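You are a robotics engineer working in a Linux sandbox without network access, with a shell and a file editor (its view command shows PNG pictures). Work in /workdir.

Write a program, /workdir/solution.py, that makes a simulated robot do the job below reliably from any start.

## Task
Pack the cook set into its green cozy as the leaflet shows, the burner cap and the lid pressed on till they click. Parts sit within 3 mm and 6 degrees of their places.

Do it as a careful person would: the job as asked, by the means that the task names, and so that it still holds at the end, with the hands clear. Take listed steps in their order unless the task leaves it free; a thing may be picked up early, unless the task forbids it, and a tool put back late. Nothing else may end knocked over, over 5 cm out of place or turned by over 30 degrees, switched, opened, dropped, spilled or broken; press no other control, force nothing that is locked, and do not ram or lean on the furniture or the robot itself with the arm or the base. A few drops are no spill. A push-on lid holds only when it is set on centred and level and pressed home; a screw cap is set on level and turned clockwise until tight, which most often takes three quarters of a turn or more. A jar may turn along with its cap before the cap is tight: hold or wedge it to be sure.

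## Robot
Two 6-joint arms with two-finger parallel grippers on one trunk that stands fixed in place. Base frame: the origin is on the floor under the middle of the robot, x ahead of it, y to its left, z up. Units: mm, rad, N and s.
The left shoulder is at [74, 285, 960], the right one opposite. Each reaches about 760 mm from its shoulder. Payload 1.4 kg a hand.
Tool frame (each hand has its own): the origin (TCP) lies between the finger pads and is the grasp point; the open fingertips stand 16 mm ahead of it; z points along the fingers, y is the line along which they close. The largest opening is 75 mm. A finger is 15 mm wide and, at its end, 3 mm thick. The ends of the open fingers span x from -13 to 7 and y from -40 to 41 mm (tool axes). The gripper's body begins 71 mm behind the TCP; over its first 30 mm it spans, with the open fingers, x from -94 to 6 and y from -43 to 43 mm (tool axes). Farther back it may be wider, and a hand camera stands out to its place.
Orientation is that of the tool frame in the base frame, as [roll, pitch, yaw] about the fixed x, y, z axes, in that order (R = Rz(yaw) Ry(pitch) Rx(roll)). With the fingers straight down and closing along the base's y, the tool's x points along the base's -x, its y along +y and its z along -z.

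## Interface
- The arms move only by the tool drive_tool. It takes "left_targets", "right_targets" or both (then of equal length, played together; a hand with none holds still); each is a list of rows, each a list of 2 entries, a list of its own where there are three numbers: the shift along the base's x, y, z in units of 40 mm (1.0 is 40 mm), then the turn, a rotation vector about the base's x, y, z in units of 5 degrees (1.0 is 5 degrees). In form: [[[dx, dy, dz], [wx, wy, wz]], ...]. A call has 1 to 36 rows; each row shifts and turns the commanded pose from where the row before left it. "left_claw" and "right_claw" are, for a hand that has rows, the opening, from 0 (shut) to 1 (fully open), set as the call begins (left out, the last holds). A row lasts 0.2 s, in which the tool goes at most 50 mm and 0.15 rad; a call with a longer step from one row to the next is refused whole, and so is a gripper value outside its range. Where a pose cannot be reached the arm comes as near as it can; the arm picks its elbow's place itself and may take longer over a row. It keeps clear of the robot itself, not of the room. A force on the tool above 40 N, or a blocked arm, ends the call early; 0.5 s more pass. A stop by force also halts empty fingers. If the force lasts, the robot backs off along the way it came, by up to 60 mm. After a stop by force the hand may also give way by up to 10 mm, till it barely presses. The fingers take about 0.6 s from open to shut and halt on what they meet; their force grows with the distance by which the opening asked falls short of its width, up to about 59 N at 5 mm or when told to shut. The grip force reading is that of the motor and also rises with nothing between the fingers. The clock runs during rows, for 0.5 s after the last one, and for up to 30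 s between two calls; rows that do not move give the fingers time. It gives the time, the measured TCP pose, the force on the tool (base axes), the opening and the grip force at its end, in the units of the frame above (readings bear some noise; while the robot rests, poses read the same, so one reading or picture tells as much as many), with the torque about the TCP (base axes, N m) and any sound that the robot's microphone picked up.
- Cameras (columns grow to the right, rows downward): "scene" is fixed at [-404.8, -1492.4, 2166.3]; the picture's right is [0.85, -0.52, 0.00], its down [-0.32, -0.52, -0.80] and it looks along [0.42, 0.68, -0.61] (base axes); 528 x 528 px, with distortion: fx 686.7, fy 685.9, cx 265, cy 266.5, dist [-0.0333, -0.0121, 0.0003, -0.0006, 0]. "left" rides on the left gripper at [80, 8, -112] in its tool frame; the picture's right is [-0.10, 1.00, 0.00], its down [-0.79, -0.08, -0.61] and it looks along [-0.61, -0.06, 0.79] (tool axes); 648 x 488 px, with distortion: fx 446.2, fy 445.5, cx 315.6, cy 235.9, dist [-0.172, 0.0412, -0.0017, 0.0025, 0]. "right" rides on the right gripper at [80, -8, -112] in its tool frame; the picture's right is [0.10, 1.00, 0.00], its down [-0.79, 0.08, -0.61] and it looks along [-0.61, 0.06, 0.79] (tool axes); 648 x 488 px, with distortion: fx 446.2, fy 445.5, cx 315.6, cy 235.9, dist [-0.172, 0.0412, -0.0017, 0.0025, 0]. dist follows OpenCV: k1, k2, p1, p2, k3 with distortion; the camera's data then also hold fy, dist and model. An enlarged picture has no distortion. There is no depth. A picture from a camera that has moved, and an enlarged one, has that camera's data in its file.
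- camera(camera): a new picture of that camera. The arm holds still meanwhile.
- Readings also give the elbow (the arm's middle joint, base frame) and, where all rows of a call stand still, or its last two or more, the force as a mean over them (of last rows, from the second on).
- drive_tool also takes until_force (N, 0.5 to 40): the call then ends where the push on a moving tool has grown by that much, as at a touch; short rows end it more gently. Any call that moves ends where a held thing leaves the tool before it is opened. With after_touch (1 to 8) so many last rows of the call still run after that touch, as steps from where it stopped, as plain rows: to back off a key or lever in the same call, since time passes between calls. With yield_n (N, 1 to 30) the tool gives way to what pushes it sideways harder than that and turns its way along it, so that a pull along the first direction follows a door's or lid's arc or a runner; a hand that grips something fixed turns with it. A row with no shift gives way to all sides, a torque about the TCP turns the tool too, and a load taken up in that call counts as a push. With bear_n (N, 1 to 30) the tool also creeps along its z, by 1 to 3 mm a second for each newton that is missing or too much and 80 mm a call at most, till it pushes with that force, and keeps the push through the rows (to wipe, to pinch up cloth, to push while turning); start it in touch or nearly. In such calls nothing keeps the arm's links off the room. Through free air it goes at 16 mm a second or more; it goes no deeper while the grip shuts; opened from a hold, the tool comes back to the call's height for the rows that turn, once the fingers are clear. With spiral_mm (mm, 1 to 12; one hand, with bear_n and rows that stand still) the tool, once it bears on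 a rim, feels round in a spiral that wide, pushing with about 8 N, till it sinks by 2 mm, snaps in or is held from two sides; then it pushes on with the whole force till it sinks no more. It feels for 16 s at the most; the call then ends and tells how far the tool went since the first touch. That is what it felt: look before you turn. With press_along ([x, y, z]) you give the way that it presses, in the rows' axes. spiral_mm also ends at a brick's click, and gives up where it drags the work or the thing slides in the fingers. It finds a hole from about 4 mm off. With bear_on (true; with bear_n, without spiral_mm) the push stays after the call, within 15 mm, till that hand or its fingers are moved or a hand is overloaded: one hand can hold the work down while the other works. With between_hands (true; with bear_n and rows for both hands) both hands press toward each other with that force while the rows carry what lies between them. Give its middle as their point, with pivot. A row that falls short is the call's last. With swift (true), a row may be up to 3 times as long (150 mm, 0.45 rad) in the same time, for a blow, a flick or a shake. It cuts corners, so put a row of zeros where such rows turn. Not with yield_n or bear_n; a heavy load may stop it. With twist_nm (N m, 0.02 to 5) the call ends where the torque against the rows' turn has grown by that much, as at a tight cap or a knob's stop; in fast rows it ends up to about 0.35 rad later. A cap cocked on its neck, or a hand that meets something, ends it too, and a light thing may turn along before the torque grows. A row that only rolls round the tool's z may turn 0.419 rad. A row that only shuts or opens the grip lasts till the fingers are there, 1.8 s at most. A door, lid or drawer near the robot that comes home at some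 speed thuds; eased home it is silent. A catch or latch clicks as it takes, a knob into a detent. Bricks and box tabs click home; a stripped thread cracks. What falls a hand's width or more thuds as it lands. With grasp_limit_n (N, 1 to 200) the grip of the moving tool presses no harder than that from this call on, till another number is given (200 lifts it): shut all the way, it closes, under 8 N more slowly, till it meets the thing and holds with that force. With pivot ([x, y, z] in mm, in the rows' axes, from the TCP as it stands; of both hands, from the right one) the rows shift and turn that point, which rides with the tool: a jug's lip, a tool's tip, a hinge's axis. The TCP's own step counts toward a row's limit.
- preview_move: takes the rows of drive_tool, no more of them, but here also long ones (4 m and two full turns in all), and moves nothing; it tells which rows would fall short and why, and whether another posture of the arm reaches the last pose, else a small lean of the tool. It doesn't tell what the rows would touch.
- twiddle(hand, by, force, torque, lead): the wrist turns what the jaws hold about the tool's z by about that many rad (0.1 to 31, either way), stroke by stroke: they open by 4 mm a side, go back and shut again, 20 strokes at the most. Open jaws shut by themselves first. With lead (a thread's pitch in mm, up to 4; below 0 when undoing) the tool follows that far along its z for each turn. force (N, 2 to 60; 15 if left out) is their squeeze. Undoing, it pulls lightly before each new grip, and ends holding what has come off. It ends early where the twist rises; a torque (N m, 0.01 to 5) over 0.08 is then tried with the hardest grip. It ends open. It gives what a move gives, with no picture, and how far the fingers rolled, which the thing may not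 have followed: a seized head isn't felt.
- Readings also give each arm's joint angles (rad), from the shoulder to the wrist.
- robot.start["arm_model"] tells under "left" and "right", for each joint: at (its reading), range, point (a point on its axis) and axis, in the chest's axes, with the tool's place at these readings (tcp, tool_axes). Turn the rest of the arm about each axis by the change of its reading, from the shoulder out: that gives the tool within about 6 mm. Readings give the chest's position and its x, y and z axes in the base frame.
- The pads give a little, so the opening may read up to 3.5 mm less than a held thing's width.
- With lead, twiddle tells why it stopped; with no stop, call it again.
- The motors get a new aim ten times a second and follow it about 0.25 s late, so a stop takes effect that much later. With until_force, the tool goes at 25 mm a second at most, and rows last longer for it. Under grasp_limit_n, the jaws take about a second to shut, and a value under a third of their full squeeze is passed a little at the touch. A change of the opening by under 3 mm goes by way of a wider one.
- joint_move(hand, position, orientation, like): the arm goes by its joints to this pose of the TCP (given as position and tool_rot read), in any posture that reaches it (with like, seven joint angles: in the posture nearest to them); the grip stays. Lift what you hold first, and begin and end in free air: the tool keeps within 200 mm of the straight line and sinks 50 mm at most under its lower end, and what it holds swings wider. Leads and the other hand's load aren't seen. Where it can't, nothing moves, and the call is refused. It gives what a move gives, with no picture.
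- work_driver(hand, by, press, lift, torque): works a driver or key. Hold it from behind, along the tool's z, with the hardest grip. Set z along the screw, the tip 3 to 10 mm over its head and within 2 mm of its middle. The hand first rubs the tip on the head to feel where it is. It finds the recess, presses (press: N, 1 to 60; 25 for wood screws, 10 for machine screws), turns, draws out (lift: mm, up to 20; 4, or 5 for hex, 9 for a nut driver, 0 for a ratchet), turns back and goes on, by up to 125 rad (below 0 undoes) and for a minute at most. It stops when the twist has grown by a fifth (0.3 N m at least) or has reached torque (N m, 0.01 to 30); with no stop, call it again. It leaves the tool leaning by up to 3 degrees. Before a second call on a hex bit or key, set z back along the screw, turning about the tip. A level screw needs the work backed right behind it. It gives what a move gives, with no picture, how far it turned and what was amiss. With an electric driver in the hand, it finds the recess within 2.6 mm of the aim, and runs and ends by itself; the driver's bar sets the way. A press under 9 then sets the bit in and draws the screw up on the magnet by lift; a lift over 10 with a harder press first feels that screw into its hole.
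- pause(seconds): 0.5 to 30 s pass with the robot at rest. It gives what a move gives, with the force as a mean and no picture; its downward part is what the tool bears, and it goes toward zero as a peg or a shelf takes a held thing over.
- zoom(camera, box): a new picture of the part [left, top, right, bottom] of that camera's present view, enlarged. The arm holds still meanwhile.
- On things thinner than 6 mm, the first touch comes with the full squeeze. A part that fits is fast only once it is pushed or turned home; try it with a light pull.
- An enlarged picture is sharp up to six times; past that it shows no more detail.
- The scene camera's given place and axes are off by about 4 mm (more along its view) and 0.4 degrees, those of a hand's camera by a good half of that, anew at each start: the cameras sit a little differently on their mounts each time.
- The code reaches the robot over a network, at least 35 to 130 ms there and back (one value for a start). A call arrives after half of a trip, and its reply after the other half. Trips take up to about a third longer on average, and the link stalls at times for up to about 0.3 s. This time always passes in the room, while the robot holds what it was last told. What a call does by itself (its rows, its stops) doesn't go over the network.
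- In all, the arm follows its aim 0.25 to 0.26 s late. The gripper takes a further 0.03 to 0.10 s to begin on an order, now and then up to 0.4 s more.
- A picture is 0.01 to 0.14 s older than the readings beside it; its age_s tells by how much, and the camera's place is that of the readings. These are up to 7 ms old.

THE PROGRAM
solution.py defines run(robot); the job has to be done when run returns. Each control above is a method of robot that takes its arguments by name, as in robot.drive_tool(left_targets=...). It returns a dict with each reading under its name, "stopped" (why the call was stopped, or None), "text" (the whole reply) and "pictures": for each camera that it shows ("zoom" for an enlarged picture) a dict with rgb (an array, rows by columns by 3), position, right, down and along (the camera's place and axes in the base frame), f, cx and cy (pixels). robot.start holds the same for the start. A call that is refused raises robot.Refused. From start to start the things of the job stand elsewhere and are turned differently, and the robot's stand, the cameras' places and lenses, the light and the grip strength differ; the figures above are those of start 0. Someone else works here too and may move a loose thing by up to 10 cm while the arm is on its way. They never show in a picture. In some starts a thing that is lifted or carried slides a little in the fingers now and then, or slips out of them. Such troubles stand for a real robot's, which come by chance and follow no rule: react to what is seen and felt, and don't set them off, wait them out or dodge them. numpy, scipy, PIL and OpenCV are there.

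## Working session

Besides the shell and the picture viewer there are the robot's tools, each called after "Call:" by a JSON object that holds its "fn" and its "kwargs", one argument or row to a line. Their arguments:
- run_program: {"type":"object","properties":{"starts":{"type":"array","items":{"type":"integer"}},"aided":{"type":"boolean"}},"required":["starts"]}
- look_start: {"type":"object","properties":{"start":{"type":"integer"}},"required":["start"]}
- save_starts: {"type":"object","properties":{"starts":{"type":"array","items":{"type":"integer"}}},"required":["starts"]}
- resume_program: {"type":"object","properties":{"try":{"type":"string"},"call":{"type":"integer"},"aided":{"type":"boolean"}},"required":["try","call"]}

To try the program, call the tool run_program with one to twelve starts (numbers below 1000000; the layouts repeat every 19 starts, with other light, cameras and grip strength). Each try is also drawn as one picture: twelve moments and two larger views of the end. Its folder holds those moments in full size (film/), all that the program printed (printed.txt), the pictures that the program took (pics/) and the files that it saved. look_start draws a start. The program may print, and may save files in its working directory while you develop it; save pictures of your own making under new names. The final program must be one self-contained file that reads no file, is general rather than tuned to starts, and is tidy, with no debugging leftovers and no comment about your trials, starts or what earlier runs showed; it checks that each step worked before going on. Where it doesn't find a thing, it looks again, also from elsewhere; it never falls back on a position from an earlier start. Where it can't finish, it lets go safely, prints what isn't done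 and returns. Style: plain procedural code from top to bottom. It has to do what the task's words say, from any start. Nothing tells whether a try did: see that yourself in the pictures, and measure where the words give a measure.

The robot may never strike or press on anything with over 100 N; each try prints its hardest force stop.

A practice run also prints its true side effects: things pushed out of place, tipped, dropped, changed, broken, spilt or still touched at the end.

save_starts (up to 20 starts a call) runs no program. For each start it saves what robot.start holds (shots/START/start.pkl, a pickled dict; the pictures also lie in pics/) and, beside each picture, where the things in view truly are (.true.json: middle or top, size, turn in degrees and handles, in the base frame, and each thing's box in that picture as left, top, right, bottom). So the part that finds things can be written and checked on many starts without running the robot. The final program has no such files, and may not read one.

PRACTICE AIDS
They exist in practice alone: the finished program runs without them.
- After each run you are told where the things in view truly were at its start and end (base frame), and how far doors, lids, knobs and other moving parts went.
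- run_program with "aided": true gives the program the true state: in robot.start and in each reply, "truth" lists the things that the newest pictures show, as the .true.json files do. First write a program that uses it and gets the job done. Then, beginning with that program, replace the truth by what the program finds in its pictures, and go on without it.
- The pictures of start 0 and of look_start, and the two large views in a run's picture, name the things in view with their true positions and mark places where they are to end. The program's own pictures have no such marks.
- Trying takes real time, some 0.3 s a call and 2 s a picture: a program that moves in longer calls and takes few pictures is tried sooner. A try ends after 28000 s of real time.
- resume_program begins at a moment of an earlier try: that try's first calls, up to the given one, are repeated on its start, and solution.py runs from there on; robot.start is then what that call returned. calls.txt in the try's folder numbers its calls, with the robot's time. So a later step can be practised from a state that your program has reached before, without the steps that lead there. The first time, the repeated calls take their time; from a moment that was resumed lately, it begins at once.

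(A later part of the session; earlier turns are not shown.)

```bash
cd /workdir; cat src/c_move.py src/d_see.py src/z_dev.py
```

```text
# ---------------------------------------------------------------- moving

def take_readings(reply):
    for hand, arm in arms.items():
        arm['read'] = shift(reply[hand + '_position'])
        arm['read'][:3, :3] = Rotation.from_euler('xyz', reply[hand + '_tool_rot']).as_matrix()
        arm['width'] = reply[hand + '_width']


def tool_pose(hand):
    return true_pose(hand, joints_for(hand, arms[hand]['read']))


def as_read(hand, T):
    """The pose that the readings show when the tool truly is at T."""
    return forward(hand, readings_for(hand, T))


def drive(robot, hand, poses, opening=None, **options):
    """Commands poses, as the readings count them, one to a row."""
    arm = arms[hand]
    if opening is not None:
        options[hand + '_claw'] = float(np.clip(opening / FULL_OPENING, 0, 1))
    poses = [T for A, B in zip([arm['command']] + poses, poses) for T in line(A, B, 43)]
    for start in range(0, len(poses), 36):
        path = [arm['command']] + poses[start:start + 36]
        rows = [[((B - A)[:3, 3] / 40).tolist(), (np.degrees(turn_between(A, B)) / 5).tolist()]
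                for A, B in zip(path, path[1:])]
        reply = robot.drive_tool(**{hand + '_targets': rows}, **options)
        arm['command'] = path[-1]
        take_readings(reply)
        arm['heard'] += str(reply.get('heard', ''))
        note_reply(hand, reply)  #dev
        if reply['stopped'] or 'out of reach' in reply['text']:
            arm['command'] = arm['read']
            break
    return reply


def line(A, B, step=30.0):
    """Rows from pose A to pose B."""
    move, spin = B[:3, 3] - A[:3, 3], turn_between(A, B)
    count = int(np.ceil(max(np.linalg.norm(move) / step, np.linalg.norm(spin) * 300 / step, 1)))
    return [shift(A[:3, 3] + s * move) @ turn(s * spin) @ shift(-A[:3, 3]) @ A for s in np.arange(1, count + 1) / count]


def paced(poses):
    """Rows picked from a dense path so that the tool starts and stops gently."""
    lengths = [max(np.linalg.norm(B[:3, 3] - A[:3, 3]), 320 * np.linalg.norm(turn_between(A, B)))
               for A, B in zip(poses, poses[1:])]
    along, rows, last = np.r_[0, np.cumsum(lengths)], [], 0.0
    for T, s in zip(poses[1:-1], along[1:-1]):
        if s - last > min(34, 8 + 0.7 * last, 4 + 0.8 * (along[-1] - s)):
            rows.append(T)
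            last = s
    return rows + [poses[-1]]


def load_points(hand):
    """Points on the part that the hand holds, in the tool frame."""
    if not arms[hand]['holds']:
        return np.zeros((0, 3))
    name, held = arms[hand]['holds']
    angles = np.linspace(0, 2 * np.pi, 24, endpoint=False)
    return apply(held, [(outer * np.cos(a), outer * np.sin(a), z)
                        for _, outer, height in RINGS[name] for z in (0, height) for a in angles])


def route(hand, goal, width):
    """A dense path of joint angles to the goal: up as far as is needed, across by the joints, and down."""
    start = true_pose(hand, joints_for(hand, arms[hand]['command']))
    points = np.vstack([hand_points(width)[::2], load_points(hand)])
    best = None
    for height in world['top'] + np.array([0, 70, 100, 130, 160, 190, 220]):
        upright = [readings_for(hand, np.array([T] + line(T, raised(T, max(height - T[2, 3], 0)), 5)))
                   for T in (start, goal)]
        legs = [leg.clip(JOINT_MIN + 0.01, JOINT_MAX - 0.01) for leg in upright]
        count = int(np.abs(legs[0][-1] - legs[1][-1]).dot([800, 500, 400, 320, 320, 320]) / 6) + 2
        across = np.linspace(legs[0][-1], legs[1][-1], count)
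        path = np.vstack([legs[0], across, legs[1][::-1]])
        swept = apply(true_pose(hand, across[::2]), points)
        room = min(clearance(swept).min(), swept[..., 2].min() - world['top'] - 50)
        if best is None or room > best[0] + 1:
            best = room, path
        if room > 18:
            break
    note('route', hand, 'room %.0f' % best[0], swept.reshape(-1, 3)[clearance(swept.reshape(-1, 1, 3)).argmin()], start[:3, 3], goal[:3, 3]) if best[0] < 12 else None  #dev
    return best[1]


def travel(robot, hand, goal, opening=None):
    """Takes the tool to a pose, clear of everything. Tells whether it got there."""
    arm = arms[hand]
    if not arms[other_hand(hand)]['parked'] and goal is not PARKING[hand]:
        park(robot, other_hand(hand))
    arm['parked'], arm['rests'], arm['droop'] = False, 0, np.zeros(6)
    start = arm['command']
    path = forward(hand, route(hand, goal, max(arm['width'], opening or 0)))
    reply = drive(robot, hand, paced(path) + [path[-1]], opening)
    if reply['stopped'] and not (arm['holds'] and arm['width'] < EMPTY):
        passed = np.linalg.norm((path - arm['read'])[:, :3, 3], axis=1).argmin()
        drive(robot, hand, line(arm['command'], path[passed]) + paced([*path[passed::-1], start]))
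    return not reply['stopped'] and np.linalg.norm((arm['read'] - path[-1])[:3, 3]) < 25


def park(robot, hand):
    travel(robot, hand, PARKING[hand])
    arms[hand]['parked'] = True


def aim_for(hand, goal, push=0.0):
    """The pose to command for the tool to come to rest at the goal, or to push straight down there (N)."""
    q = readings_for(hand, goal)
    return forward(hand, q + arms[hand]['droop'] + joint_torques(hand, q, PINCH, -push * UP) / STIFFNESS)


def glide(robot, hand, goal, step, push=0.0):
    """Goes straight to a pose close by. A slight tremble, which dies away there, keeps the joints from sticking."""
    aim = aim_for(hand, goal, push)
    rows = joints_for(hand, np.array(line(arms[hand]['command'], aim, step) + [aim] * 8))
    swing = np.r_[np.full(len(rows) - 8, 0.9), np.linspace(0.9, 0.3, 7), 0] * (-1) ** np.arange(len(rows))
    return drive(robot, hand, list(forward(hand, rows + np.outer(swing, TREMBLE))))


def learn_droop(hand, goal):
    """Learns from the tool's rest near the goal by how much the joints droop there, less with each time.
    Tells whether it is close."""
    arm = arms[hand]
    miss = (as_read(hand, goal) - arm['read'])[:3, 3]
    error = readings_for(hand, goal) - joints_for(hand, arm['read'])
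    arm['rests'] += 1
    arm['droop'] = np.clip(arm['droop'] + max(1 / (arm['rests'] + 0.5), 0.25) * error, -0.05, 0.05)
    note('  settle', miss, 'droop', arm['droop'] * 1000)  #dev
    return np.linalg.norm(miss * [1, 1, 0.6]) < 2.2


def settle(robot, hand, goal):
    """Glides to a pose in free air, again if it comes to rest off it."""
    for _ in range(3):
        glide(robot, hand, goal, 6)
        if learn_droop(hand, goal):
            break


def set_fingers(robot, hand, opening, **options):
    return drive(robot, hand, [arms[hand]['command']] * 5, opening, **options)


# ---------------------------------------------------------------- pictures

def project(pic, points):
    """Pixels of points given in the camera's frame."""
    depth = np.maximum(points[..., 2], 1)
    x, y = (points[..., 0] / depth).clip(-1.3, 1.3), (points[..., 1] / depth).clip(-1.3, 1.3)
    k1, k2, p1, p2, _ = pic['dist']
    r2 = x * x + y * y
    radial = 1 + k1 * r2 + k2 * r2 * r2
    return np.stack([pic['cx'] + pic['f'] * (x * radial + 2 * p1 * x * y + p2 * (r2 + 2 * x * x)),
                     pic['cy'] + pic['fy'] * (y * radial + p1 * (r2 + 2 * y * y) + 2 * p2 * x * y)], -1)


def camera_pose(pic):
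    return true_pose(pic['hand'], pic['joints']) @ arms[pic['hand']]['camera']


def on_plane(pic, pixels, height):
    """Where the rays through pixels meet a level plane."""
    matrix = np.array([[pic['f'], 0, pic['cx']], [0, pic['fy'], pic['cy']], [0, 0, 1]])
    xy = cv2.undistortPointsIter(np.array(pixels, float).reshape(-1, 1, 2), matrix, pic['dist'], None, None, (3, 10, 1e-3))
    C = camera_pose(pic)
    rays = np.c_[xy[:, 0], np.ones(len(xy))] @ C[:3, :3].T
    return C[:3, 3] + rays * ((height - C[2, 3]) / np.minimum(rays[:, 2], -0.01))[:, None]


def sample(image, pixels):
    """The image's values at pixels; zero outside it."""
    u, v = np.round(pixels[..., 0]).astype(int), np.round(pixels[..., 1]).astype(int)
    rows, columns = image.shape
    return image[v.clip(0, rows - 1), u.clip(0, columns - 1)] * ((u > 1) & (u < columns - 2) & (v > 1) & (v < rows - 2))


def hand_mask(pic, margin):
    """The pixels that the camera's own hand covers."""
    mask = np.zeros(pic['rgb'].shape[:2], np.uint8)
    pieces = [box_points((-94, -44, -101), (8, 44, -62), 200)]
    for side in (1, -1):
        sections = finger_sections(pic['width'], side)
        pieces += [np.vstack(pair) for pair in zip(sections, sections[1:])]
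    for piece in pieces:
        corners = (piece[:, None] + margin * np.r_[np.eye(3), -np.eye(3)]).reshape(-1, 3)
        seen = apply(inverse(arms[pic['hand']]['camera']), corners)
        hull = cv2.convexHull((seen[:, :2] / np.maximum(seen[:, 2:], 5)).astype(np.float32))[:, 0]
        outline = np.linspace(hull, np.roll(hull, -1, 0), 8, axis=1).reshape(-1, 2)
        cv2.fillPoly(mask, [np.round(project(pic, np.c_[outline, np.ones(len(outline))])).astype(np.int32)], 1)
    return mask > 0


def given_pose(picture):
    T = shift(picture['position'])
    T[:3, :3] = Rotation.from_matrix(np.c_[picture['right'], picture['down'], picture['along']]).as_matrix()
    return T


def photo(robot, hand, centre=None, radius=0):
    """A new picture of a hand's camera: the whole view, or the part round a ball, enlarged.
    The camera's place that comes with it tells the tool's pose more steadily than the readings do."""
    arm = arms[hand]
    if centre is None:
        reply = robot.camera(camera=hand)
    else:
        seen = apply(inverse(tool_pose(hand) @ arm['camera']), centre)
        size = np.array(arm['lens']['rgb'].shape[1::-1], float)
        half = size / 2 * np.clip(2 * arm['lens']['f'] * radius / max(seen[2], 50) / size[1], 0.2, 0.98)
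        pixel = np.clip(project(arm['lens'], seen), half, size - half)
        reply = robot.zoom(camera=hand, box=[int(v) for v in np.r_[pixel - half, pixel + half]])
    picture = reply['pictures'][hand if centre is None else 'zoom']
    arm['mounts'].append((inverse(arm['read']) @ given_pose(picture))[:3, 3])
    arm['mount'][:3, 3] = np.mean(arm['mounts'], 0)
    arm['read'] = given_pose(picture) @ inverse(arm['mount'])
    pic = {'rgb': np.asarray(picture['rgb'], np.uint8), 'f': picture['f'], 'fy': picture.get('fy', picture['f']),
           'cx': picture['cx'], 'cy': picture['cy'], 'dist': np.array(picture.get('dist', np.zeros(5)), float),
           'hand': hand, 'joints': joints_for(hand, arm['read']), 'width': arm['width']}
    note_photo(pic, reply)  #dev
    return pic


def view_pose(hand, target, distance, slant, facing, part):
    """A tool pose from which the camera sees the target above the fingers, about so far off and so many
    degrees from the vertical; with facing, looking in that direction of the compass; with a part (name and
    pose), past what might hide it. Also its cost."""
    distances, leans, headings = np.meshgrid(distance * np.array([0.85, 1, 1.2, 1.5]),
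                                             np.radians(np.arange(-30, 41, 10)), np.radians(np.arange(0, 360, 15)))
    attitude = about('z', headings) @ about('y', np.pi - leans)
    camera = attitude @ arms[hand]['camera']
    ray = camera[..., :3, :3] @ unit(np.array([0, -0.21, 1]))
    poses = shift(target - ray * distances[..., None] - camera[..., :3, 3]) @ attitude
    cost = rate_poses(hand, poses, FULL_OPENING, 0, 25, 45) + 6 * np.abs(np.log(distances / distance))
    cost += ((np.degrees(np.arccos(-ray[..., 2])) - slant) / 12) ** 2 + np.maximum(230 - poses[..., 0, 3], 0) / 10
    if facing is None:
        cost += 0.5 * np.abs(joints_for(hand, poses)[..., 5])
    else:
        cost += 5 * (1 - np.cos(headings - facing))
    if part:
        cost += 8 * screened(*part, (poses @ arms[hand]['camera'])[..., :3, 3].reshape(-1, 3)).reshape(cost.shape)
    best = np.unravel_index(cost.argmin(), cost.shape)
    return poses[best], cost[best]


def look_at(robot, hands, target, distance, slant, facing=None, part=None):
    """Points the camera of the best placed of these hands at the target. Gives that hand, or None."""
    views = {hand: view_pose(hand, np.asarray(target, float), distance, slant, facing, part) for hand in hands}
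    hand = min(hands, key=lambda h: views[h][1] + 1.5 * arms[h]['parked'])
    if np.isinf(views[hand][1]):
        return None
    travel(robot, hand, views[hand][0], FULL_OPENING)
    drive(robot, hand, [arms[hand]['command']])
    return hand


# ---- dev
import pickle, time
DEV = {'log': None, 't': 0, 'pics': [], 'truth': {}, 'tries': 5}
NAME={'burner':'brass spirit burner','cap':'black burner cap','measure':'blue fuel measure','match case':'yellow match case','flask':'small fuel flask','cozy':'green pot cozy','pot':'wide camp pot','lid':'wide camp pot lid','caddy':'orange caddy'}
def fmt(x):
    if isinstance(x, np.ndarray): return '[' + ' '.join('%.1f' % v for v in x.ravel()) + ']'
    if isinstance(x, (float, np.floating)): return '%.2f' % x
    return str(x)
def note(*a):
    if DEV.get('stdout'): print(*map(fmt, a)); return
    if DEV['log'] is None: DEV['log'] = open('log.txt', 'w')
    print('%5.0f' % DEV['t'], *map(fmt, a), file=DEV['log'], flush=True)
def note_truth(reply):
    for t in reply.get('truth') or []: DEV['truth'][t['name']] = t
def note_reply(hand, reply):
    DEV['t'] = reply['t']; note_truth(reply)
    odd = {k: v for k, v in reply.items() if k not in ('t', 'text', 'pictures', 'truth', 'stopped') and not k.startswith(('left_', 'right_', 'chest')) and 'allow a turn' not in k and k != 'stops so far'}
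    if odd or reply['stopped']: note('REPLY', hand, reply['stopped'], odd)
def note_photo(pic, reply):
    note_truth(reply); DEV['n'] = pic['n'] = DEV.get('n', 0) + 1
    pic['truth'] = {t['name']: t for t in reply.get('truth') or []}
    import os; os.makedirs('p', exist_ok=True)
    d = {k: v for k, v in pic.items() if k != 'rgb'}; d['png'] = cv2.imencode('.png', pic['rgb'])[1]; d['tag'] = DEV.get('tag')
    d['arms'] = {h: {k: v for k, v in a.items() if k != 'lens'} for h, a in arms.items()}; d['world'] = {k: v for k, v in world.items() if k != 'sightings'}
    pickle.dump(d, open('p/%03d.pkl' % pic['n'], 'wb'))
def load_pic(f, restore=False):
    d = pickle.load(open(f, 'rb')); d['rgb'] = cv2.imdecode(d.pop('png'), 1)
    if restore: arms.update(d['arms']); world.clear(); world.update(d['world'])
    return d
def draw(pic, items, k=1):
    im = cv2.resize(pic['rgb'][..., ::-1], None, fx=k, fy=k, interpolation=cv2.INTER_CUBIC)
    for shape, T, *o in items:
        X = visible_edges(pic, shape, T, o[0] if o else ())[0]
        for u in project(pic, apply(inverse(camera_pose(pic)) @ T, X)): cv2.circle(im, tuple(int(x) for x in ((u + .5) * k * 4 - 2)), 3, (255, 255, 0), -1, cv2.LINE_AA, 2)
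    return im
def versus(name, T, truth=None):
    t = (truth or DEV['truth']).get(NAME[name])
    if not t or T is None: return 'no truth'
    s = fmt(middle(name, T) - t['centre']) + ' tilt %.1f/%d' % (tilt(T), t['tilt'])
    return s + (' yaw %.1f/%d' % (np.degrees(heading(T)), t['yaw']) if name == 'caddy' else '')
def relative(name=None):
    tr = DEV['truth']; c = lambda n: np.array(tr[NAME[n]]['centre'], float)
    if not tr: return ''
    try:
        if name in (None, 'pot'):
            return 'TRUE pot-cozy %s' % fmt((c('pot') - c('cozy'))[:2]) + (' est %s' % fmt((world['parts']['pot'] - world['parts']['cozy'])[:2, 3]) if 'pot' in world['packed'] else '')
        parent, place, _ = SEAT[name]; seat = c(parent) - UP * HEIGHT[parent] / 2 + apply(about('z', np.radians(tr[NAME[parent]]['yaw'])), place)
        return 'TRUE %s t%d' % (fmt(c(name) - UP * HEIGHT[name] / 2 - seat), tr[NAME[name]]['tilt'])
    except KeyError: return ''
```

```bash
cd /workdir; cat src/e_fit.py
```

```text
# ---------------------------------------------------------------- fitting a shape to a picture

def tones(pic):
    """Adds to a picture a sharp and a blurred copy, its colour classes and the pixels free of the hand."""
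    if 'free' not in pic:
        lifted = pic['rgb'].astype(np.float32) + 20
        pic['sharp'], pic['blurred'] = cv2.GaussianBlur(lifted, (0, 0), 0.8), cv2.GaussianBlur(lifted, (0, 0), 2.2)
        pic['free'] = ~hand_mask(pic, arms[pic['hand']]['mask margin'])
        a, b, light = chroma(pic, arms[pic['hand']]['cast'])
        grey = (np.abs(a - 0.02) < 0.16) & (b > -0.2) & (b < 0.22)
        red = (a > 0.4) & (b < 0.1 + 0.2 * a)
        pic['light'], pic['colour'] = light, {
            'green': (a < -0.15) & (b > 0.15), 'blue': (a < -0.08) & (a + b < -0.35) & (b < -0.15),
            'cool': (a < 0.08) & (b < 0.1),
            'orange': (a > 0.38 + 0.25 * b) & (b > 0.1 + 0.2 * a), 'gold': (b > 0.5) & (a > 0) & (a < 0.38 + 0.25 * b),
            'brown': (a > 0.08 + 0.6 * b) & (a > 0.2) & (a < 0.7) & (b > 0.1), 'red': red, 'grey': grey,
            'pale': red | (np.abs(a - 0.04) < 0.16) & (np.abs(b - 0.05) < 0.25) & (light > np.median(light) - 0.45),
            'dark': (np.abs(a) < 0.3) & (np.abs(b) < 0.45) & (light < np.median(light[pic['free']]) - 0.45),
            'wood': (np.abs(a - 0.19) < 0.12) & (np.abs(b - 0.33) < 0.15)}
    return pic


def chroma(pic, cast):
    """Red over green, green over blue and brightness, as logarithms."""
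    red, green, blue = np.log(cv2.GaussianBlur(pic['rgb'], (0, 0), 0.8).astype(np.float32) + 6).transpose(2, 0, 1)
    return red - green - cast[0], green - blue - cast[1], (red + green + blue) / 3


def hidden(shape, points, eye):
    """Which points the shape hides from the eye; all in the shape's frame."""
    result = np.zeros(len(points), bool)
    dx, dy, dz = unit(eye - points).T + 1e-9
    for cx, cy, profile in shape:
        x, y, z = (points - [cx, cy, 0]).T
        for (r0, z0), (r1, z1) in zip(profile, profile[1:]):
            if abs(z1 - z0) < 0.25:
                t = (z0 - z) / dz
                r = np.hypot(x + t * dx, y + t * dy)
                result |= (t > 0.9) & (r > min(r0, r1)) & (r < max(r0, r1))
                continue
            slope = (r1 - r0) / (z1 - z0)
            r = r0 + slope * (z - z0)
            a, b, c = dx * dx + dy * dy - (slope * dz) ** 2, x * dx + y * dy - r * slope * dz, x * x + y * y - r * r
            square = b * b - a * c
            for t in (-b + np.sqrt(np.abs(square)) * [[1], [-1]]) / (a + 1e-12):
                height = z + t * dz
                result |= (square > 1e-4) & (t > 0.7) & (height > min(z0, z1)) & (height < max(z0, z1))
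    return result


def in_sight(pic, shape, T, points, others):
    """Which points of the shape at T the picture shows: not behind itself, the other shapes or the hand."""
    C, placed = camera_pose(pic), apply(T, points)
    index = np.flatnonzero(sample(tones(pic)['free'], project(pic, apply(inverse(C), placed))))
    for body, pose in [(shape, T), *others]:
        local = inverse(pose)
        index = index[~hidden(body, apply(local, placed[index]), apply(local, C[:3, 3]))]
    return index


def edges(shape, eye, step):
    """Points on the shape's circles and on its outline as the eye sees it, with their tangents."""
    points, tangents = [], []
    for cx, cy, profile in shape:
        for r, z in profile:
            if r > 0:
                a = np.linspace(0, 2 * np.pi, int(max(16, 2 * np.pi * r / step)), endpoint=False)
                points.append(np.c_[cx + r * np.cos(a), cy + r * np.sin(a), 0 * a + z])
                tangents.append(np.c_[-np.sin(a), np.cos(a), 0 * a])
        away, bearing = np.hypot(eye[0] - cx, eye[1] - cy), np.arctan2(eye[1] - cy, eye[0] - cx)
        for (r0, z0), (r1, z1) in zip(profile, profile[1:]):
            cosine = (r0 + (r1 - r0) / (z1 - z0) * (eye[2] - z0)) / away if z1 - z0 > 2 else 1
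            for a in bearing + np.arccos(cosine) * np.array([1, -1]) if abs(cosine) < 1 else []:
                ends = np.array([(cx + r * np.cos(a), cy + r * np.sin(a), z) for r, z in ((r0, z0), (r1, z1))])
                count = int(max(2, (z1 - z0) / step))
                points.append(np.linspace(*ends, 2 * count + 1)[1::2])
                tangents.append(np.tile(unit(ends[1] - ends[0]), (count, 1)))
    return np.vstack(points), np.vstack(tangents)


def scale_at(pic, point):
    """Pixels to the mm."""
    return pic['f'] / np.linalg.norm(camera_pose(pic)[:3, 3] - point)


def visible_edges(pic, shape, T, others):
    """The edge points in sight, their tangents, and their length in mm. Of the black cap only the outline shows."""
    step = max(5 / scale_at(pic, T[:3, 3]), shape[0][2][1][0] / 40, 0.8)
    eye = apply(inverse(T), camera_pose(pic)[:3, 3])
    points, tangents = edges(shape, eye, step)
    index = in_sight(pic, shape, T, points, others)
    if shape is SHAPE['cap']:
        index = index[~hidden(shape, points[index], 2 * points[index] - eye)]
    return points[index], tangents[index], len(index) * step


def match_edges(pic, points, tangents, sigma):
    """For edge points in the camera's frame: their pixels and normals, how far along the normal the
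    picture's edge lies, and how sure that is. Edges count less the more sigmas they lie off."""
    pixels = project(pic, points)
    along = unit(project(pic, points + 0.1 * tangents) - pixels)
    normals = np.c_[-along[:, 1], along[:, 0]]
    image, step = (pic['blurred'], 1.5) if sigma > 4.5 else (pic['sharp'], 0.5)
    count = int((3 * sigma + 2) / step)
    offsets = step * np.arange(-count, count + 1)
    lines = (pixels[:, None] + normals[:, None] * offsets[:, None]).astype(np.float32)
    values = cv2.remap(image, lines[..., 0], lines[..., 1], cv2.INTER_LINEAR, borderMode=cv2.BORDER_REPLICATE)
    slope = values[:, 2:] - values[:, :-2]
    contrast = np.linalg.norm(slope, axis=2)
    before, peak, after = contrast[:, :-2], contrast[:, 1:-1], contrast[:, 2:]
    is_peak = (peak >= before) & (peak > after)
    at = is_peak * (offsets[2:-2] + step / 2 * (before - after) / np.minimum(before - 2 * peak + after, -1e-9))
    strength = np.linalg.norm(slope[:, 1:-1] / values[:, 2:-2], axis=2)
    weight = is_peak * np.minimum(strength, 0.08) ** 2 * np.exp(-0.5 * (at / sigma) ** 2)
    total = weight.sum(1)
    return pixels, normals, (weight * at).sum(1) / (total + 1e-12), total / (total + 0.02 ** 2)


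def fit(pic, shape, guess, spread, sigmas, others=(), axes=np.eye(3)):
    """Moves a shape from the guess till its edges lie on the picture's. Spread tells how far off the guess
    may be along the three axes (mm) and about them (degrees). Sigmas go from coarse to fine."""
    to_camera, T = inverse(camera_pose(pic)), guess
    pivot = UP * max(z for _, z in shape[0][2]) / 2
    frame = np.kron(np.eye(2), axes)
    prior = frame @ np.diag(np.r_[spread[:3], np.radians(spread[3:])] ** -2.0) @ frame.T
    for sigma in sigmas:
        points, tangents, _ = visible_edges(pic, shape, T, others)
        if len(points) < 8:
            break
        for _ in range(3):
            centre, placed = apply(T, pivot), apply(T, points)
            pixels, normals, offsets, weights = match_edges(
                pic, apply(to_camera, placed), tangents @ (to_camera @ T)[:3, :3].T, sigma)
            pull = np.stack([((project(pic, apply(to_camera, placed + 0.01 * axis)) - pixels) * normals).sum(1) * 100
                             for axis in np.eye(3)], 1)
            jacobian = np.c_[pull, np.cross(placed - centre, pull)]
            noise = np.hypot(0.6 * sigma, 0.15 * scale_at(pic, centre))
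            weights = weights * min(1, 120 / (weights.sum() + 1e-9)) / noise ** 2
            strayed = np.r_[centre - apply(guess, pivot), turn_between(guess, T)]
            change = np.linalg.solve(jacobian.T @ (jacobian * weights[:, None]) + prior,
                                     jacobian.T @ (weights * offsets) - prior @ strayed)
            if len(shape) == 1:
                change[3:] -= T[:3, 2] * (T[:3, 2] @ change[3:])
            T = shift(centre + change[:3]) @ turn(change[3:]) @ shift(-centre) @ T
    return T


def narrowing(pic, T, off):
    """Sigmas for a guess that may be so many mm off."""
    start = np.clip(off * scale_at(pic, T[:3, 3]), 1.5, 24)
    return list(np.geomspace(start, 1, int(np.log(start) / np.log(1.6)) + 2)) + [1]


def edge_score(pic, shape, T, others=(), sigma=1.0):
    """The share of the shape's visible edges that the picture shows, and their length in mm."""
    points, tangents, length = visible_edges(pic, shape, T, others)
    if len(points) < 8:
        return 0.0, 0.0
    seen = inverse(camera_pose(pic)) @ T
    _, _, offsets, weights = match_edges(pic, apply(seen, points), tangents @ seen[:3, :3].T, sigma)
    return float((weights * np.exp(-0.5 * (offsets / sigma) ** 2)).mean()), length


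def surface(name):
    """Points spread over a part's surface, and which of them lie on its inner faces."""
    points, inner, step = [], [], RADIUS[name] / 7
    for cx, cy, profile in SHAPE[name]:
        for (r0, z0), (r1, z1) in zip(profile, profile[1:]):
            length = np.hypot(r1 - r0, z1 - z0)
            k = np.arange(int(np.pi * (r0 + r1) * length / step ** 2) if length > 2 else 0)
            s, a = 0.1 + 0.8 * (k + 0.5) / max(len(k), 1), 2.4 * k
            r, z = r0 + s * (r1 - r0), z0 + s * (z1 - z0)
            points.append(np.c_[cx + r * np.cos(a), cy + r * np.sin(a), z])
            inner += [z1 < z0] * len(k)
    return np.vstack(points), np.array(inner)


def colour_score(pic, name, T, others=()):
    """How well the picture shows the part's colours at T, and not all round it. As its faces mirror other things,
    either the outer or the inner ones will do. It counts little if the first colour is out of sight."""
    to_camera, (points, inner) = inverse(camera_pose(pic)), surface(name)
    index = in_sight(pic, SHAPE[name], T, points, others)
    points, inner = points[index], inner[index]
    if len(points) < 3:
        return 0.0
    pixels, shares = project(pic, apply(to_camera @ T, points)), []
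    for colour, low, high in PAINT[name]:
        section = (points[:, 2] >= low) & (points[:, 2] <= high)
        if section.sum() > 2:
            shown = sample(pic['colour'][colour], pixels[section])
            shares.append(max(np.average(shown, weights=0.1 + faces[section]) for faces in (inner, ~inner)))
        elif not shares:
            shares.append(0.4)
    spilt = 0.0
    if name in SMALL or name == 'cozy':
        outline = project(pic, apply(to_camera @ T, edges(SHAPE[name], UP * 500 + 1, 3)[0]))
        hull = cv2.convexHull(outline.astype(np.float32))[:, 0]
        ring = np.linspace(hull, np.roll(hull, -1, 0), 3, endpoint=False).reshape(-1, 2)
        ring += unit(ring - outline.mean(0)) * (2 + 2.5 * scale_at(pic, T[:3, 3]))
        alike = pic['colour'][PAINT[name][0][0]] & pic['free']
        if name == 'cap':
            alike &= pic['light'] < np.median(sample(pic['light'], pixels)) + 0.3
        spilt = sample(alike, ring).mean()
    return float(np.sqrt(np.mean(shares) * min(shares)) * (1 - spilt))


def mouth_score(pic, T):
    """How well the measure's end that faces the camera agrees with T: its mouth is darker than its rim."""
    seen = inverse(camera_pose(pic)) @ T
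    mouth = inverse(seen)[2, 3] > HEIGHT['measure'] / 2
    angles = np.linspace(0, 2 * np.pi, 36)
    rim, inside = (sample(tones(pic)['sharp'][..., 2], project(pic, apply(seen, np.c_[
        r * np.cos(angles), r * np.sin(angles), 0 * angles + mouth * HEIGHT['measure']]))) for r in (12.4, 9.5))
    step = np.median(np.log((rim + 1) / (inside + 1)))
    note('   mouth', mouth, step, 'view %.0f' % np.degrees(np.arccos(abs(unit(inverse(seen)[:3, 3])[2])))) if DEV.get('mouth') else None  #dev
    return 1 - 0.3 * abs(np.clip(step / 0.2, 0, 1) - mouth)


def likeness(pic, name, T, others=()):
    """From 0 to 1: how surely the picture shows the part at T."""
    score, length = edge_score(pic, SHAPE[name], T, others)
    score *= colour_score(pic, name, T, others) * min(1, length / (5 * RADIUS[name]))
    return score * mouth_score(pic, T) if name == 'measure' else score


def presence(pic, name, T, others=()):
    """Likeness for a part in the hand or in the pot, where shade and reflections leave little of its colours."""
    score, length = edge_score(pic, SHAPE[name], T, others)
    return score * (0.75 + 0.25 * colour_score(pic, name, T, others)) * min(1, length / (4 * RADIUS[name]))
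```

```bash
cd /workdir; cat src/f_find.py; cat dev/resume231.py; ls dev runs | tail -120
```

```text
# ---------------------------------------------------------------- finding things

def circle_votes(pic, radius, height, count):
    """Likely middles of a level circle at this height: each edge pixel votes one radius to either side."""
    image = np.log(tones(pic)['blurred' if scale_at(pic, on_plane(pic, [[324, 150]], height)[0]) > 2.5 else 'sharp'])
    gx, gy = cv2.Sobel(image, -1, 1, 0), cv2.Sobel(image, -1, 0, 1)
    strongest = np.argmax(gx * gx + gy * gy, 2)[..., None]
    gx, gy = (np.take_along_axis(g, strongest, 2)[..., 0] for g in (gx, gy))
    outlines = cv2.Canny((gx * 1000).astype(np.int16), (gy * 1000).astype(np.int16), 70, 140, L2gradient=True)
    v, u = np.nonzero(outlines * pic['free'])
    if len(u) == 0:
        return []
    pixels = np.c_[u, v].astype(float)
    points = on_plane(pic, pixels, height)[:, :2]
    along = unit(on_plane(pic, pixels + unit(np.c_[-gy[v, u], gx[v, u]]), height)[:, :2] - points)
    across = radius * np.c_[-along[:, 1], along[:, 0]]
    centres = np.r_[points + across, points - across]
    weights = np.tile(np.linalg.norm(np.c_[points, np.full(len(u), height)] - camera_pose(pic)[:3, 3], axis=1), 2)
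    votes, xs, ys = np.histogram2d(*centres.T, bins=[np.arange(150, 851, 2), np.arange(-700, 701, 2)], weights=weights)
    votes = cv2.GaussianBlur(votes, (0, 0), 1.5) - cv2.GaussianBlur(votes, (0, 0), 6)
    i, j = np.nonzero((votes == cv2.dilate(votes, np.ones((9, 9)))) & (votes > 0))
    return [np.array([xs[i[k]] + 1, ys[j[k]] + 1, height]) for k in np.argsort(-votes[i, j])[:count]]


def patches(pic, colour):
    """A mask of the pixels of a colour, without specks."""
    mask = (tones(pic)['colour'][colour] & pic['free']).astype(np.uint8)
    return cv2.morphologyEx(mask, cv2.MORPH_OPEN, np.ones((3, 3)))


def blobs(pic, colour, radius):
    """Pixels at the middles of the patches of a colour that are about as large as a disc of this radius."""
    _, _, stats, centres = cv2.connectedComponentsWithStats(patches(pic, colour))
    found = []
    for area, pixel in sorted(zip(stats[1:, 4], centres[1:].tolist()), reverse=True):
        point = on_plane(pic, [pixel], world['top'] + 20)[0]
        if 0.2 < area / (np.pi * (radius * scale_at(pic, point)) ** 2) < 5 and in_work_area(point):
            found.append(pixel)
    return found[:5]


def in_work_area(point):
    if 'leaflet' in world:
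        x, y, _ = apply(inverse(world['leaflet']), point)
        if x > 30 and abs(y) < LEAFLET[1] / 2 - 10:
            return False
    return 170 < point[0] < 830 and abs(point[1] - world['board'][1, 3]) < WORK_AREA


def perches(name):
    """Poses in which a large part can come to rest on another: level on its rim, hanging into it, or leaning on it."""
    grid = np.meshgrid(np.radians(np.arange(0, 360, 5)), np.radians(np.arange(-30, 61, 5)), np.arange(-65, 66, 5))
    bearings, leans, slides = np.reshape(grid, (3, -1))
    sloping = about('y', leans) @ shift(np.outer(slides, [1, 0, 0]))
    poses = []
    for other, T in world['parts'].items():
        P = shift(apply(T, UP * HEIGHT[other])) @ about('z', bearings) @ shift([RADIUS[other] - 2, 0, 0]) @ sloping
        gap = P[:, 2, 3] - RADIUS[name] * np.abs(np.sin(leans)) - world['top']
        hollow = other in world['packed'][:2]
        poses.append(P[np.where(leans > 0, np.abs(gap + 4) < 9, hollow & (gap > 0) & (slides < 0))])
    return np.concatenate(poses)


def perched_guesses(pic, name, others):
    """The perches at which the picture best shows the part's outer circle and its first colour."""
    poses, (radius, height), (colour, low, high) = perches(name), CIRCLE[name], PAINT[name][0]
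    seen = inverse(camera_pose(pic)) @ poses
    angles = np.linspace(0, 2 * np.pi, 30, endpoint=False)
    inner, outer = (project(pic, apply(seen, np.c_[r * np.cos(angles), r * np.sin(angles), 0 * angles + height]))
                    for r in (radius - 3.5, radius + 3.5))
    channels = np.log(tones(pic)['sharp']).transpose(2, 0, 1)
    steps = np.linalg.norm([sample(channel, inner) - sample(channel, outer) for channel in channels], axis=0)
    scores = (np.minimum(steps, 0.3) * sample(pic['free'], inner) * sample(pic['free'], outer)).mean(1)
    points = surface(name)[0]
    points = points[(points[:, 2] >= low) & (points[:, 2] <= high)]
    scores *= sample(pic['colour'][colour], project(pic, apply(seen, points[::len(points) // 20 + 1]))).mean(1)
    found = []
    while len(found) < 12 and scores.max() > 0.02:
        T = poses[scores.argmax()]
        scores[(np.linalg.norm((poses - T)[:, :3, 3], axis=1) < 14) & (poses[:, :3, 2] @ T[:3, 2] > 0.975)] = 0
        found.append(fit(pic, SHAPE[name][:1], T, (8, 8, 8, 6, 6, 6), narrowing(pic, T, 3), others))
    return sorted(found, key=lambda T: -edge_score(pic, SHAPE[name][:1], T, others)[0])[:2]


def guesses(pic, name, others, lifted):
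    """Poses at which the picture may show the part, so high over the board or the table: a list for each likely spot."""
    spots = []
    if name in CIRCLE:
        radius, height = CIRCLE[name]
        centres = circle_votes(pic, radius, world['top'] + lifted + height, 8)
        poses = [shift(centre - UP * height) for centre in centres if in_work_area(centre)]
        if name in world['astray'] and name not in SMALL:
            poses += perched_guesses(pic, name, others)
        headings = np.radians(np.arange(0, 360, 8) if name == 'caddy' else [0])
        spots = [list(T @ about('z', headings)) for T in poses]
    if name in SMALL:
        colour, low, high = PAINT[name][0]
        attitudes = [(0, 0)] + [(a, 20) for a in range(0, 360, 45)]
        if name != 'cap':
            attitudes += [(a, b) for a in range(0, 360, 20) for b in (60, 90)] + [(0, 180)]
        for pixel in blobs(pic, colour, 10.5 if name == 'flask' else RADIUS[name]):
            spot = []
            for marked in (21, 40) if name == 'measure' else [(low + high) / 2]:
                for bearing, lean in np.radians(attitudes):
                    rise = RADIUS[name] * np.sin(lean) + max(marked * np.cos(lean), (marked - HEIGHT[name]) * np.cos(lean))
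                    floor = ground(on_plane(pic, [pixel], world['top'] + lifted + rise)[0]) + lifted
                    spot.append(shift(on_plane(pic, [pixel], floor + rise)[0])
                                @ about('z', bearing) @ about('y', lean) @ shift(-UP * marked))
            spots.append(spot)
    return spots


def rested(name, T):
    """The nearest pose in which the part stands or lies flat on the board or the table."""
    centre, axis = middle(name, T), T[:3, 2]
    lying = abs(axis[2]) < 0.7
    centre[2] = ground(centre) + (RADIUS[name] if lying else HEIGHT[name] / 2)
    attitude = tipping(axis, axis * ([1, 1, 0] if lying else UP)) @ shift(-T[:3, 3]) @ T
    return shift(centre) @ attitude @ shift(-UP * HEIGHT[name] / 2)


def fallen(name, T):
    """Where a part is to be looked for that left the fingers at T."""
    T = rested(name, T)
    return raised(T, LANDING[name]) if in_cozy(T[:3, 3]) else T


def is_flat(name, T):
    flat = rested(name, T)
    return np.linalg.norm(turn_between(T, flat)) < 0.045 and abs(T[2, 3] - flat[2, 3]) < 7


def plausibility(name, T):
    """A part has to rest on something. If neither upright nor flat on its side, it needs the board's edge,
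    the leaflet or the packed parts to lean on."""
    centre, axis = middle(name, T), T[:3, 2]
    if is_flat(name, T):
        return 1.0 if axis[2] > -0.5 else 0.85
    lowest = centre[2] - HEIGHT[name] / 2 * abs(axis[2]) - RADIUS[name] * np.hypot(*axis[:2]) - world['top']
    if not -25 < lowest < (85 if in_cozy(centre) else 20):
        return 0.4
    if in_cozy(centre, RADIUS[name]) or off_leaflet(centre) < RADIUS[name] + 25:
        return 0.9
    outward = off_board(centre + unit(axis * [1, 1, 0])) - off_board(centre)
    if abs(off_board(centre)) < max(RADIUS[name], HEIGHT[name] / 2) + 8 and (outward > 0.6 or abs(axis[2]) < 0.7):
        return 0.96
    return 0.75


def refine(pic, name, guess, off, others=()):
    """Fits a loose part, both freely and as it would rest. Gives the surer result: how sure, and the pose."""
    slant = 15 if name in SMALL else 5
    T = fit(pic, SHAPE[name], guess, (15, 15, 6, slant, slant, 15), narrowing(pic, guess, off), others)
    flat = fit(pic, SHAPE[name], rested(name, T), (15, 15, 1, 0.3, 0.3, 15), narrowing(pic, guess, 1.5), others)
    return max([(likeness(pic, name, P, others) * plausibility(name, P), P) for P in (T, flat)], key=lambda item: item[0])


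def polish(pic, name, best, others=()):
    """Fits again from poses round the best one, in case that one hangs on a wrong edge."""
    rng = np.random.default_rng(0)
    for _ in range(8):
        centre = middle(name, best[1])
        nudge = shift(centre + rng.normal(0, 1.5, 3)) @ turn(rng.normal(0, 2.5 / RADIUS[name], 3)) @ shift(-centre)
        best = max(best, refine(pic, name, nudge @ best[1], 1.2, others), key=lambda item: item[0])
    return best


def search(pic, name, others=(), lifted=0):
    """How surely the picture shows the part, and the pose at which it does so best."""
    ranked = []
    for spot in guesses(pic, name, others, lifted):
        colours = [colour_score(pic, name, T, others) for T in (spot[:1] if name == 'caddy' else spot)]
        sigma = 2.5 * scale_at(pic, spot[0][:3, 3])
        rated = [(colour * edge_score(pic, SHAPE[name], T, others, sigma)[0] * plausibility(name, T), T)
                 for T, colour in zip(spot, np.resize(colours, len(spot))) if colour > max(0.15, 0.6 * max(colours))]
        ranked += sorted(rated, key=lambda item: -item[0])[:6 if name in SMALL else 2]
    guessed = [T for _, T in sorted(ranked, key=lambda item: -item[0])[:7]]
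    return max([(0.0, None)] + [refine(pic, name, T, 4, others) for T in guessed], key=lambda item: item[0])


def find_board(pics):
    """The place where a rectangle of the board's size covers the most wood."""
    best = (-np.inf, None)
    xs, ys = np.arange(100, 850, 3.0), np.arange(-750, 750, 3.0)
    grid = np.stack(np.meshgrid(xs, ys, [world['top']], indexing='ij'), -1)[:, :, 0]
    wood = seen = 0
    for pic in pics:
        pixels = project(pic, apply(inverse(camera_pose(pic)), grid))
        free = sample(tones(pic)['free'], pixels)
        wood, seen = wood + (free & sample(pic['colour']['wood'], pixels)), seen + free
    evidence = ((wood - 0.2 * seen) / np.maximum(seen, 1)).astype(np.float32)
    for angle in np.arange(-10, 10.1, 0.5):
        spin = cv2.getRotationMatrix2D((250, 125), angle, 1)
        cover = cv2.blur(cv2.warpAffine(evidence, spin, evidence.shape[::-1]),
                         (int(BOARD[1] / 3) | 1, int(BOARD[0] / 3) | 1), borderType=cv2.BORDER_CONSTANT)
        if cover.max() > best[0]:
            i, j = np.unravel_index(cover.argmax(), cover.shape)
            column, row = cv2.invertAffineTransform(spin) @ [j, i, 1]
            best = (cover.max(), shift(grid[0, 0] + [3 * row, 3 * column, 0]) @ about('z', -np.radians(angle)))
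    return best[1]


def find_leaflet(pics):
    """The middle of the leaflet's lower edge, behind the board: inside that edge and its sides it is brighter."""
    half, slope = LEAFLET[1] / 2, unit(LEAFLET * [1, 0, 1])
    rim = [(np.array([0, y, 0]), slope) for y in np.linspace(-half, half, 14)]
    rim += [(slope * s + [0, side * half, 0], np.array([0, -side, 0])) for side in (1, -1) for s in np.linspace(15, 150, 6)]
    probes = np.array([[point + 7 * inward, point - 7 * inward] for point, inward in rim]).reshape(-1, 3)
    x, y, angle = np.meshgrid(np.arange(150, 250, 5), np.arange(-160, 161, 6), np.radians(np.arange(-10, 11, 2)))
    poses = (world['board'] @ shift(np.stack([x, y, 0 * x - BOARD[2]], -1)) @ about('z', angle)).reshape(-1, 4, 4)
    score = 0
    for pic in pics:
        pixels = project(pic, apply(inverse(camera_pose(pic)) @ poses, probes))
        image = cv2.GaussianBlur(np.log(tones(pic)['sharp'][..., 2]), (0, 0), 4) * pic['free']
        light = sample(image, pixels).reshape(len(poses), -1, 2)
        score = score + ((light[..., 0] - light[..., 1]).clip(-0.3, 0.4) * (light > 0).all(-1)).sum(1)
    return poses[score.argmax()] @ shift([-10, 0, 0])


# ---------------------------------------------------------------- calibration

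def find_camera(pic):
    """Corrects the camera's place on its hand by the outline of the open fingers."""
    arm, half = arms[pic['hand']], pic['width'] / 2
    outer = [(6, 3.2, 14.5), (6, 4.4, 8), (6, 5.8, 0), (6, 8.1, -12), (6, 13.1, -24), (6, 18.2, -36)]
    inner = [(-4.4, 0.05, 15), (-13, 0.4, 8), (-21.1, 0.8, 0), (-29.4, 1.3, -10), (-37.9, 1.8, -20), (-46.7, 2.3, -30)]
    pieces = [(np.array(ends) + [0, half, 0]) * [1, side, 1] for side in (1, -1)
              for chain in (outer, inner, *[[(6, 0.6, 16), (6, 2.4, 16)]] * 2) for ends in zip(chain, chain[1:])]
    points = np.vstack([np.linspace(*ends, 6) for ends in pieces])
    tangents = np.vstack([np.tile(unit(ends[1] - ends[0]), (6, 1)) for ends in pieces])
    rotation = inverse(arm['mount'])[:3, :3]
    grey = np.log(tones(pic)['sharp']).mean(2)
    strength = cv2.GaussianBlur(np.hypot(cv2.Sobel(grey, -1, 1, 0), cv2.Sobel(grey, -1, 0, 1)), (0, 0), 1.5)
    offsets = np.stack(np.meshgrid(*[np.arange(-8, 8.1, 0.8)] * 3), -1).reshape(-1, 3)
    seen = apply(inverse(shift(offsets) @ arm['mount']), points[::2])
    offset = offsets[np.sqrt(sample(strength, project(pic, seen))).sum(1).argmax()]
    for sigma in (2, 1.5, 1, 1):
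        pixels, normals, misses, weights = match_edges(
            pic, apply(inverse(arm['mount']), points - offset), tangents @ rotation.T, sigma)

        def residuals(x):
            moved = project(pic, apply(inverse(arm['mount']), points - x)) - pixels
            return np.r_[((moved * normals).sum(1) - misses) * weights, 0.2 * x]

        offset = least_squares(residuals, offset, loss='soft_l1').x
    return offset


def find_cast(pics):
    """A camera's colour cast, from the wood of the board."""
    a, b, light = np.concatenate([np.array(chroma(pic, (0, 0))).reshape(3, -1) for pic in pics], 1)
    wood = (a > 0.03) & (a < 0.33) & (b > 0.17) & (b < 0.48) & (light > np.median(light))
    return np.array([np.median(a[wood]) - 0.17, np.median(b[wood]) - 0.31]) if wood.sum() > 1000 else np.zeros(2)


def sight_cozy(pic):
    """The cozy's pose as this picture alone shows it, whatever the arm's errors: first by the border of the
    largest green patch, then by its edges. None if it isn't well in view."""
    contours = cv2.findContours(patches(pic, 'green'), cv2.RETR_EXTERNAL, cv2.CHAIN_APPROX_NONE)[0]
    patch = max(contours, key=cv2.contourArea, default=[])
    if len(patch) < 150:
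        return None
    border = patch[::3, 0].astype(float)
    guess = shift(on_plane(pic, [border.mean(0)], world['top'] + 20)[0] - UP * 20)
    border = border[sample(cv2.erode(pic['free'].astype(np.uint8), np.ones((9, 9))), border) > 0]
    rims, to_camera = edges(SHAPE['cozy'], UP * 500 + 1, 6)[0], inverse(camera_pose(pic))
    directions = np.exp(1j * np.radians(np.arange(0, 360, 4)))
    directions = np.c_[directions.real, directions.imag].T

    def placed(x):
        return guess @ shift(x[:3]) @ turn(np.radians([x[3], x[4], 0]))

    def outside(x):
        extent = (project(pic, apply(to_camera @ placed(x), rims)) @ directions).max(0)
        return np.r_[(border @ directions - extent).max(1), x / [40, 40, 30, 2, 2]]

    if len(border) < 0.55 * len(patch) / 3:
        return None
    T = placed(least_squares(outside, np.zeros(5), loss='soft_l1', x_scale=5, max_nfev=40).x)
    T = fit(pic, SHAPE['cozy'], T, (10, 10, 10, 5, 5, 5), narrowing(pic, T, 2))
    shown = sample(pic['free'], project(pic, apply(to_camera @ T, rims))).mean()
    note('  sight', pic['hand'], pic.get('n'), likeness(pic, 'cozy', T), shown, T[:3, 3], tilt(T))  #dev
    return T if shown > 0.6 and likeness(pic, 'cozy', T) > 0.55 else None


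def calibrate(sightings):
    """Finds the joint errors of both arms, and the board's height, with which all sightings (pictures and poses)
    show the cozy level and on one spot of the board. Gives that spot, or None if they don't agree."""
    spread = np.r_[np.radians([0.5, 3, 3, 3, 3, 3]), np.radians([0.01, 0.3, 0.3, 1, 1, 0.5])]
    seen = np.array([inverse(camera_pose(pic)) @ T for pic, T in sightings])
    trust = np.minimum(1, 300 / seen[:, 2, 3:]) ** 2

    def residuals(x):
        errors = dict(zip(SIDE, x[3:].reshape(2, 12) * spread))
        poses = np.array([true_pose(pic['hand'], pic['joints'], errors[pic['hand']]) @ arms[pic['hand']]['camera']
                          for pic, _ in sightings]) @ seen
        misses = np.c_[(poses[:, :3, 3] - x[:3]) / [1.5, 1.5, 1.2], np.degrees(poses[:, :2, 2]) / 0.4]
        return np.r_[(trust * misses).ravel(), x[3:], (x[2] - world['top']) / 20]

    best = least_squares(residuals, np.r_[sightings[-1][1][:3, 3], np.zeros(24)], loss='soft_l1', f_scale=2, max_nfev=20)
    note('calib', len(sightings), 'top', best.x[2], 'rms', np.sqrt((best.fun ** 2).mean()), *np.degrees(best.x[3:].reshape(2, 12) * spread))  #dev
    if np.sqrt((best.fun ** 2).mean()) > 1.5:
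        return None
    for hand, errors in zip(SIDE, best.x[3:].reshape(2, 12) * spread):
        arms[hand]['calibration'] = errors
    return best.x[:3]
import sys,pickle,base64; sys.path.insert(0,'/workdir/dev')
d=pickle.load(open('/workdir/runs/035_start231/p/047.pkl','rb'))
blob=base64.b64encode(pickle.dumps((d['arms'],d['world']))).decode()
open('/workdir/solution.py','a').write('''

def run(robot):
    import base64
    a, w = pickle.loads(base64.b64decode(%r))
    arms.update(a); world.update(w); world['astray'] = {'caddy'}; world['inspector'] = None
    take_readings(robot.start)
    for hand, arm in arms.items():
        arm['lens'] = robot.camera(camera=hand)['pictures'][hand]
        arm['command'], arm['holds'], arm['parked'] = arm['read'], None, hand == 'left'
    world['parts']['caddy'] = fallen('caddy', shift([490, 0, 850]) @ about('z', -np.pi / 2))
    print([pack(robot, name) for name in ('caddy', 'burner')])
    clear_hands(robot)
''' % blob)
026_start31
026_start33
026_start34
027_start22
027_start23
027_start24
027_start25
027_start28
027_start30
027_start32
027_start35
027_start36
027_start37
027_start38
027_start41
028_start43
028_start45
028_start47
028_start49
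028_start54
028_start55
028_start56
028_start57
028_start59
028_start60
028_start62
028_start75
029_start113
029_start39
029_start40
029_start42
029_start44
029_start46
029_start48
029_start50
029_start64
029_start75
029_start83
029_start94
030_start113
030_start56
030_start64
030_start75
030_start83
030_start94
031_start1
032_start208
032_start209
032_start210
032_start211
032_start212
032_start213
032_start214
032_start215
032_start216
032_start217
032_start218
032_start219
033_start51
033_start52
033_start53
033_start58
033_start61
033_start63
033_start65
033_start66
033_start67
033_start68
033_start69
033_start70
034_start220
034_start221
034_start222
034_start223
034_start224
034_start225
034_start226
034_start227
034_start228
034_start229
034_start230
034_start231
035_start231
036_start231
037_start232
037_start233
037_start234
037_start235
037_start236
037_start237
037_start238
037_start239
037_start240
037_start241
037_start242
037_start243
038_start244
038_start245
038_start246
038_start247
038_start248
038_start249
038_start250
038_start251
038_start252
038_start253
038_start254
038_start255
039_start256
039_start257
039_start258
039_start259
039_start260
039_start261
039_start262
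039_start263
039_start264
039_start265
039_start266
039_start267
```

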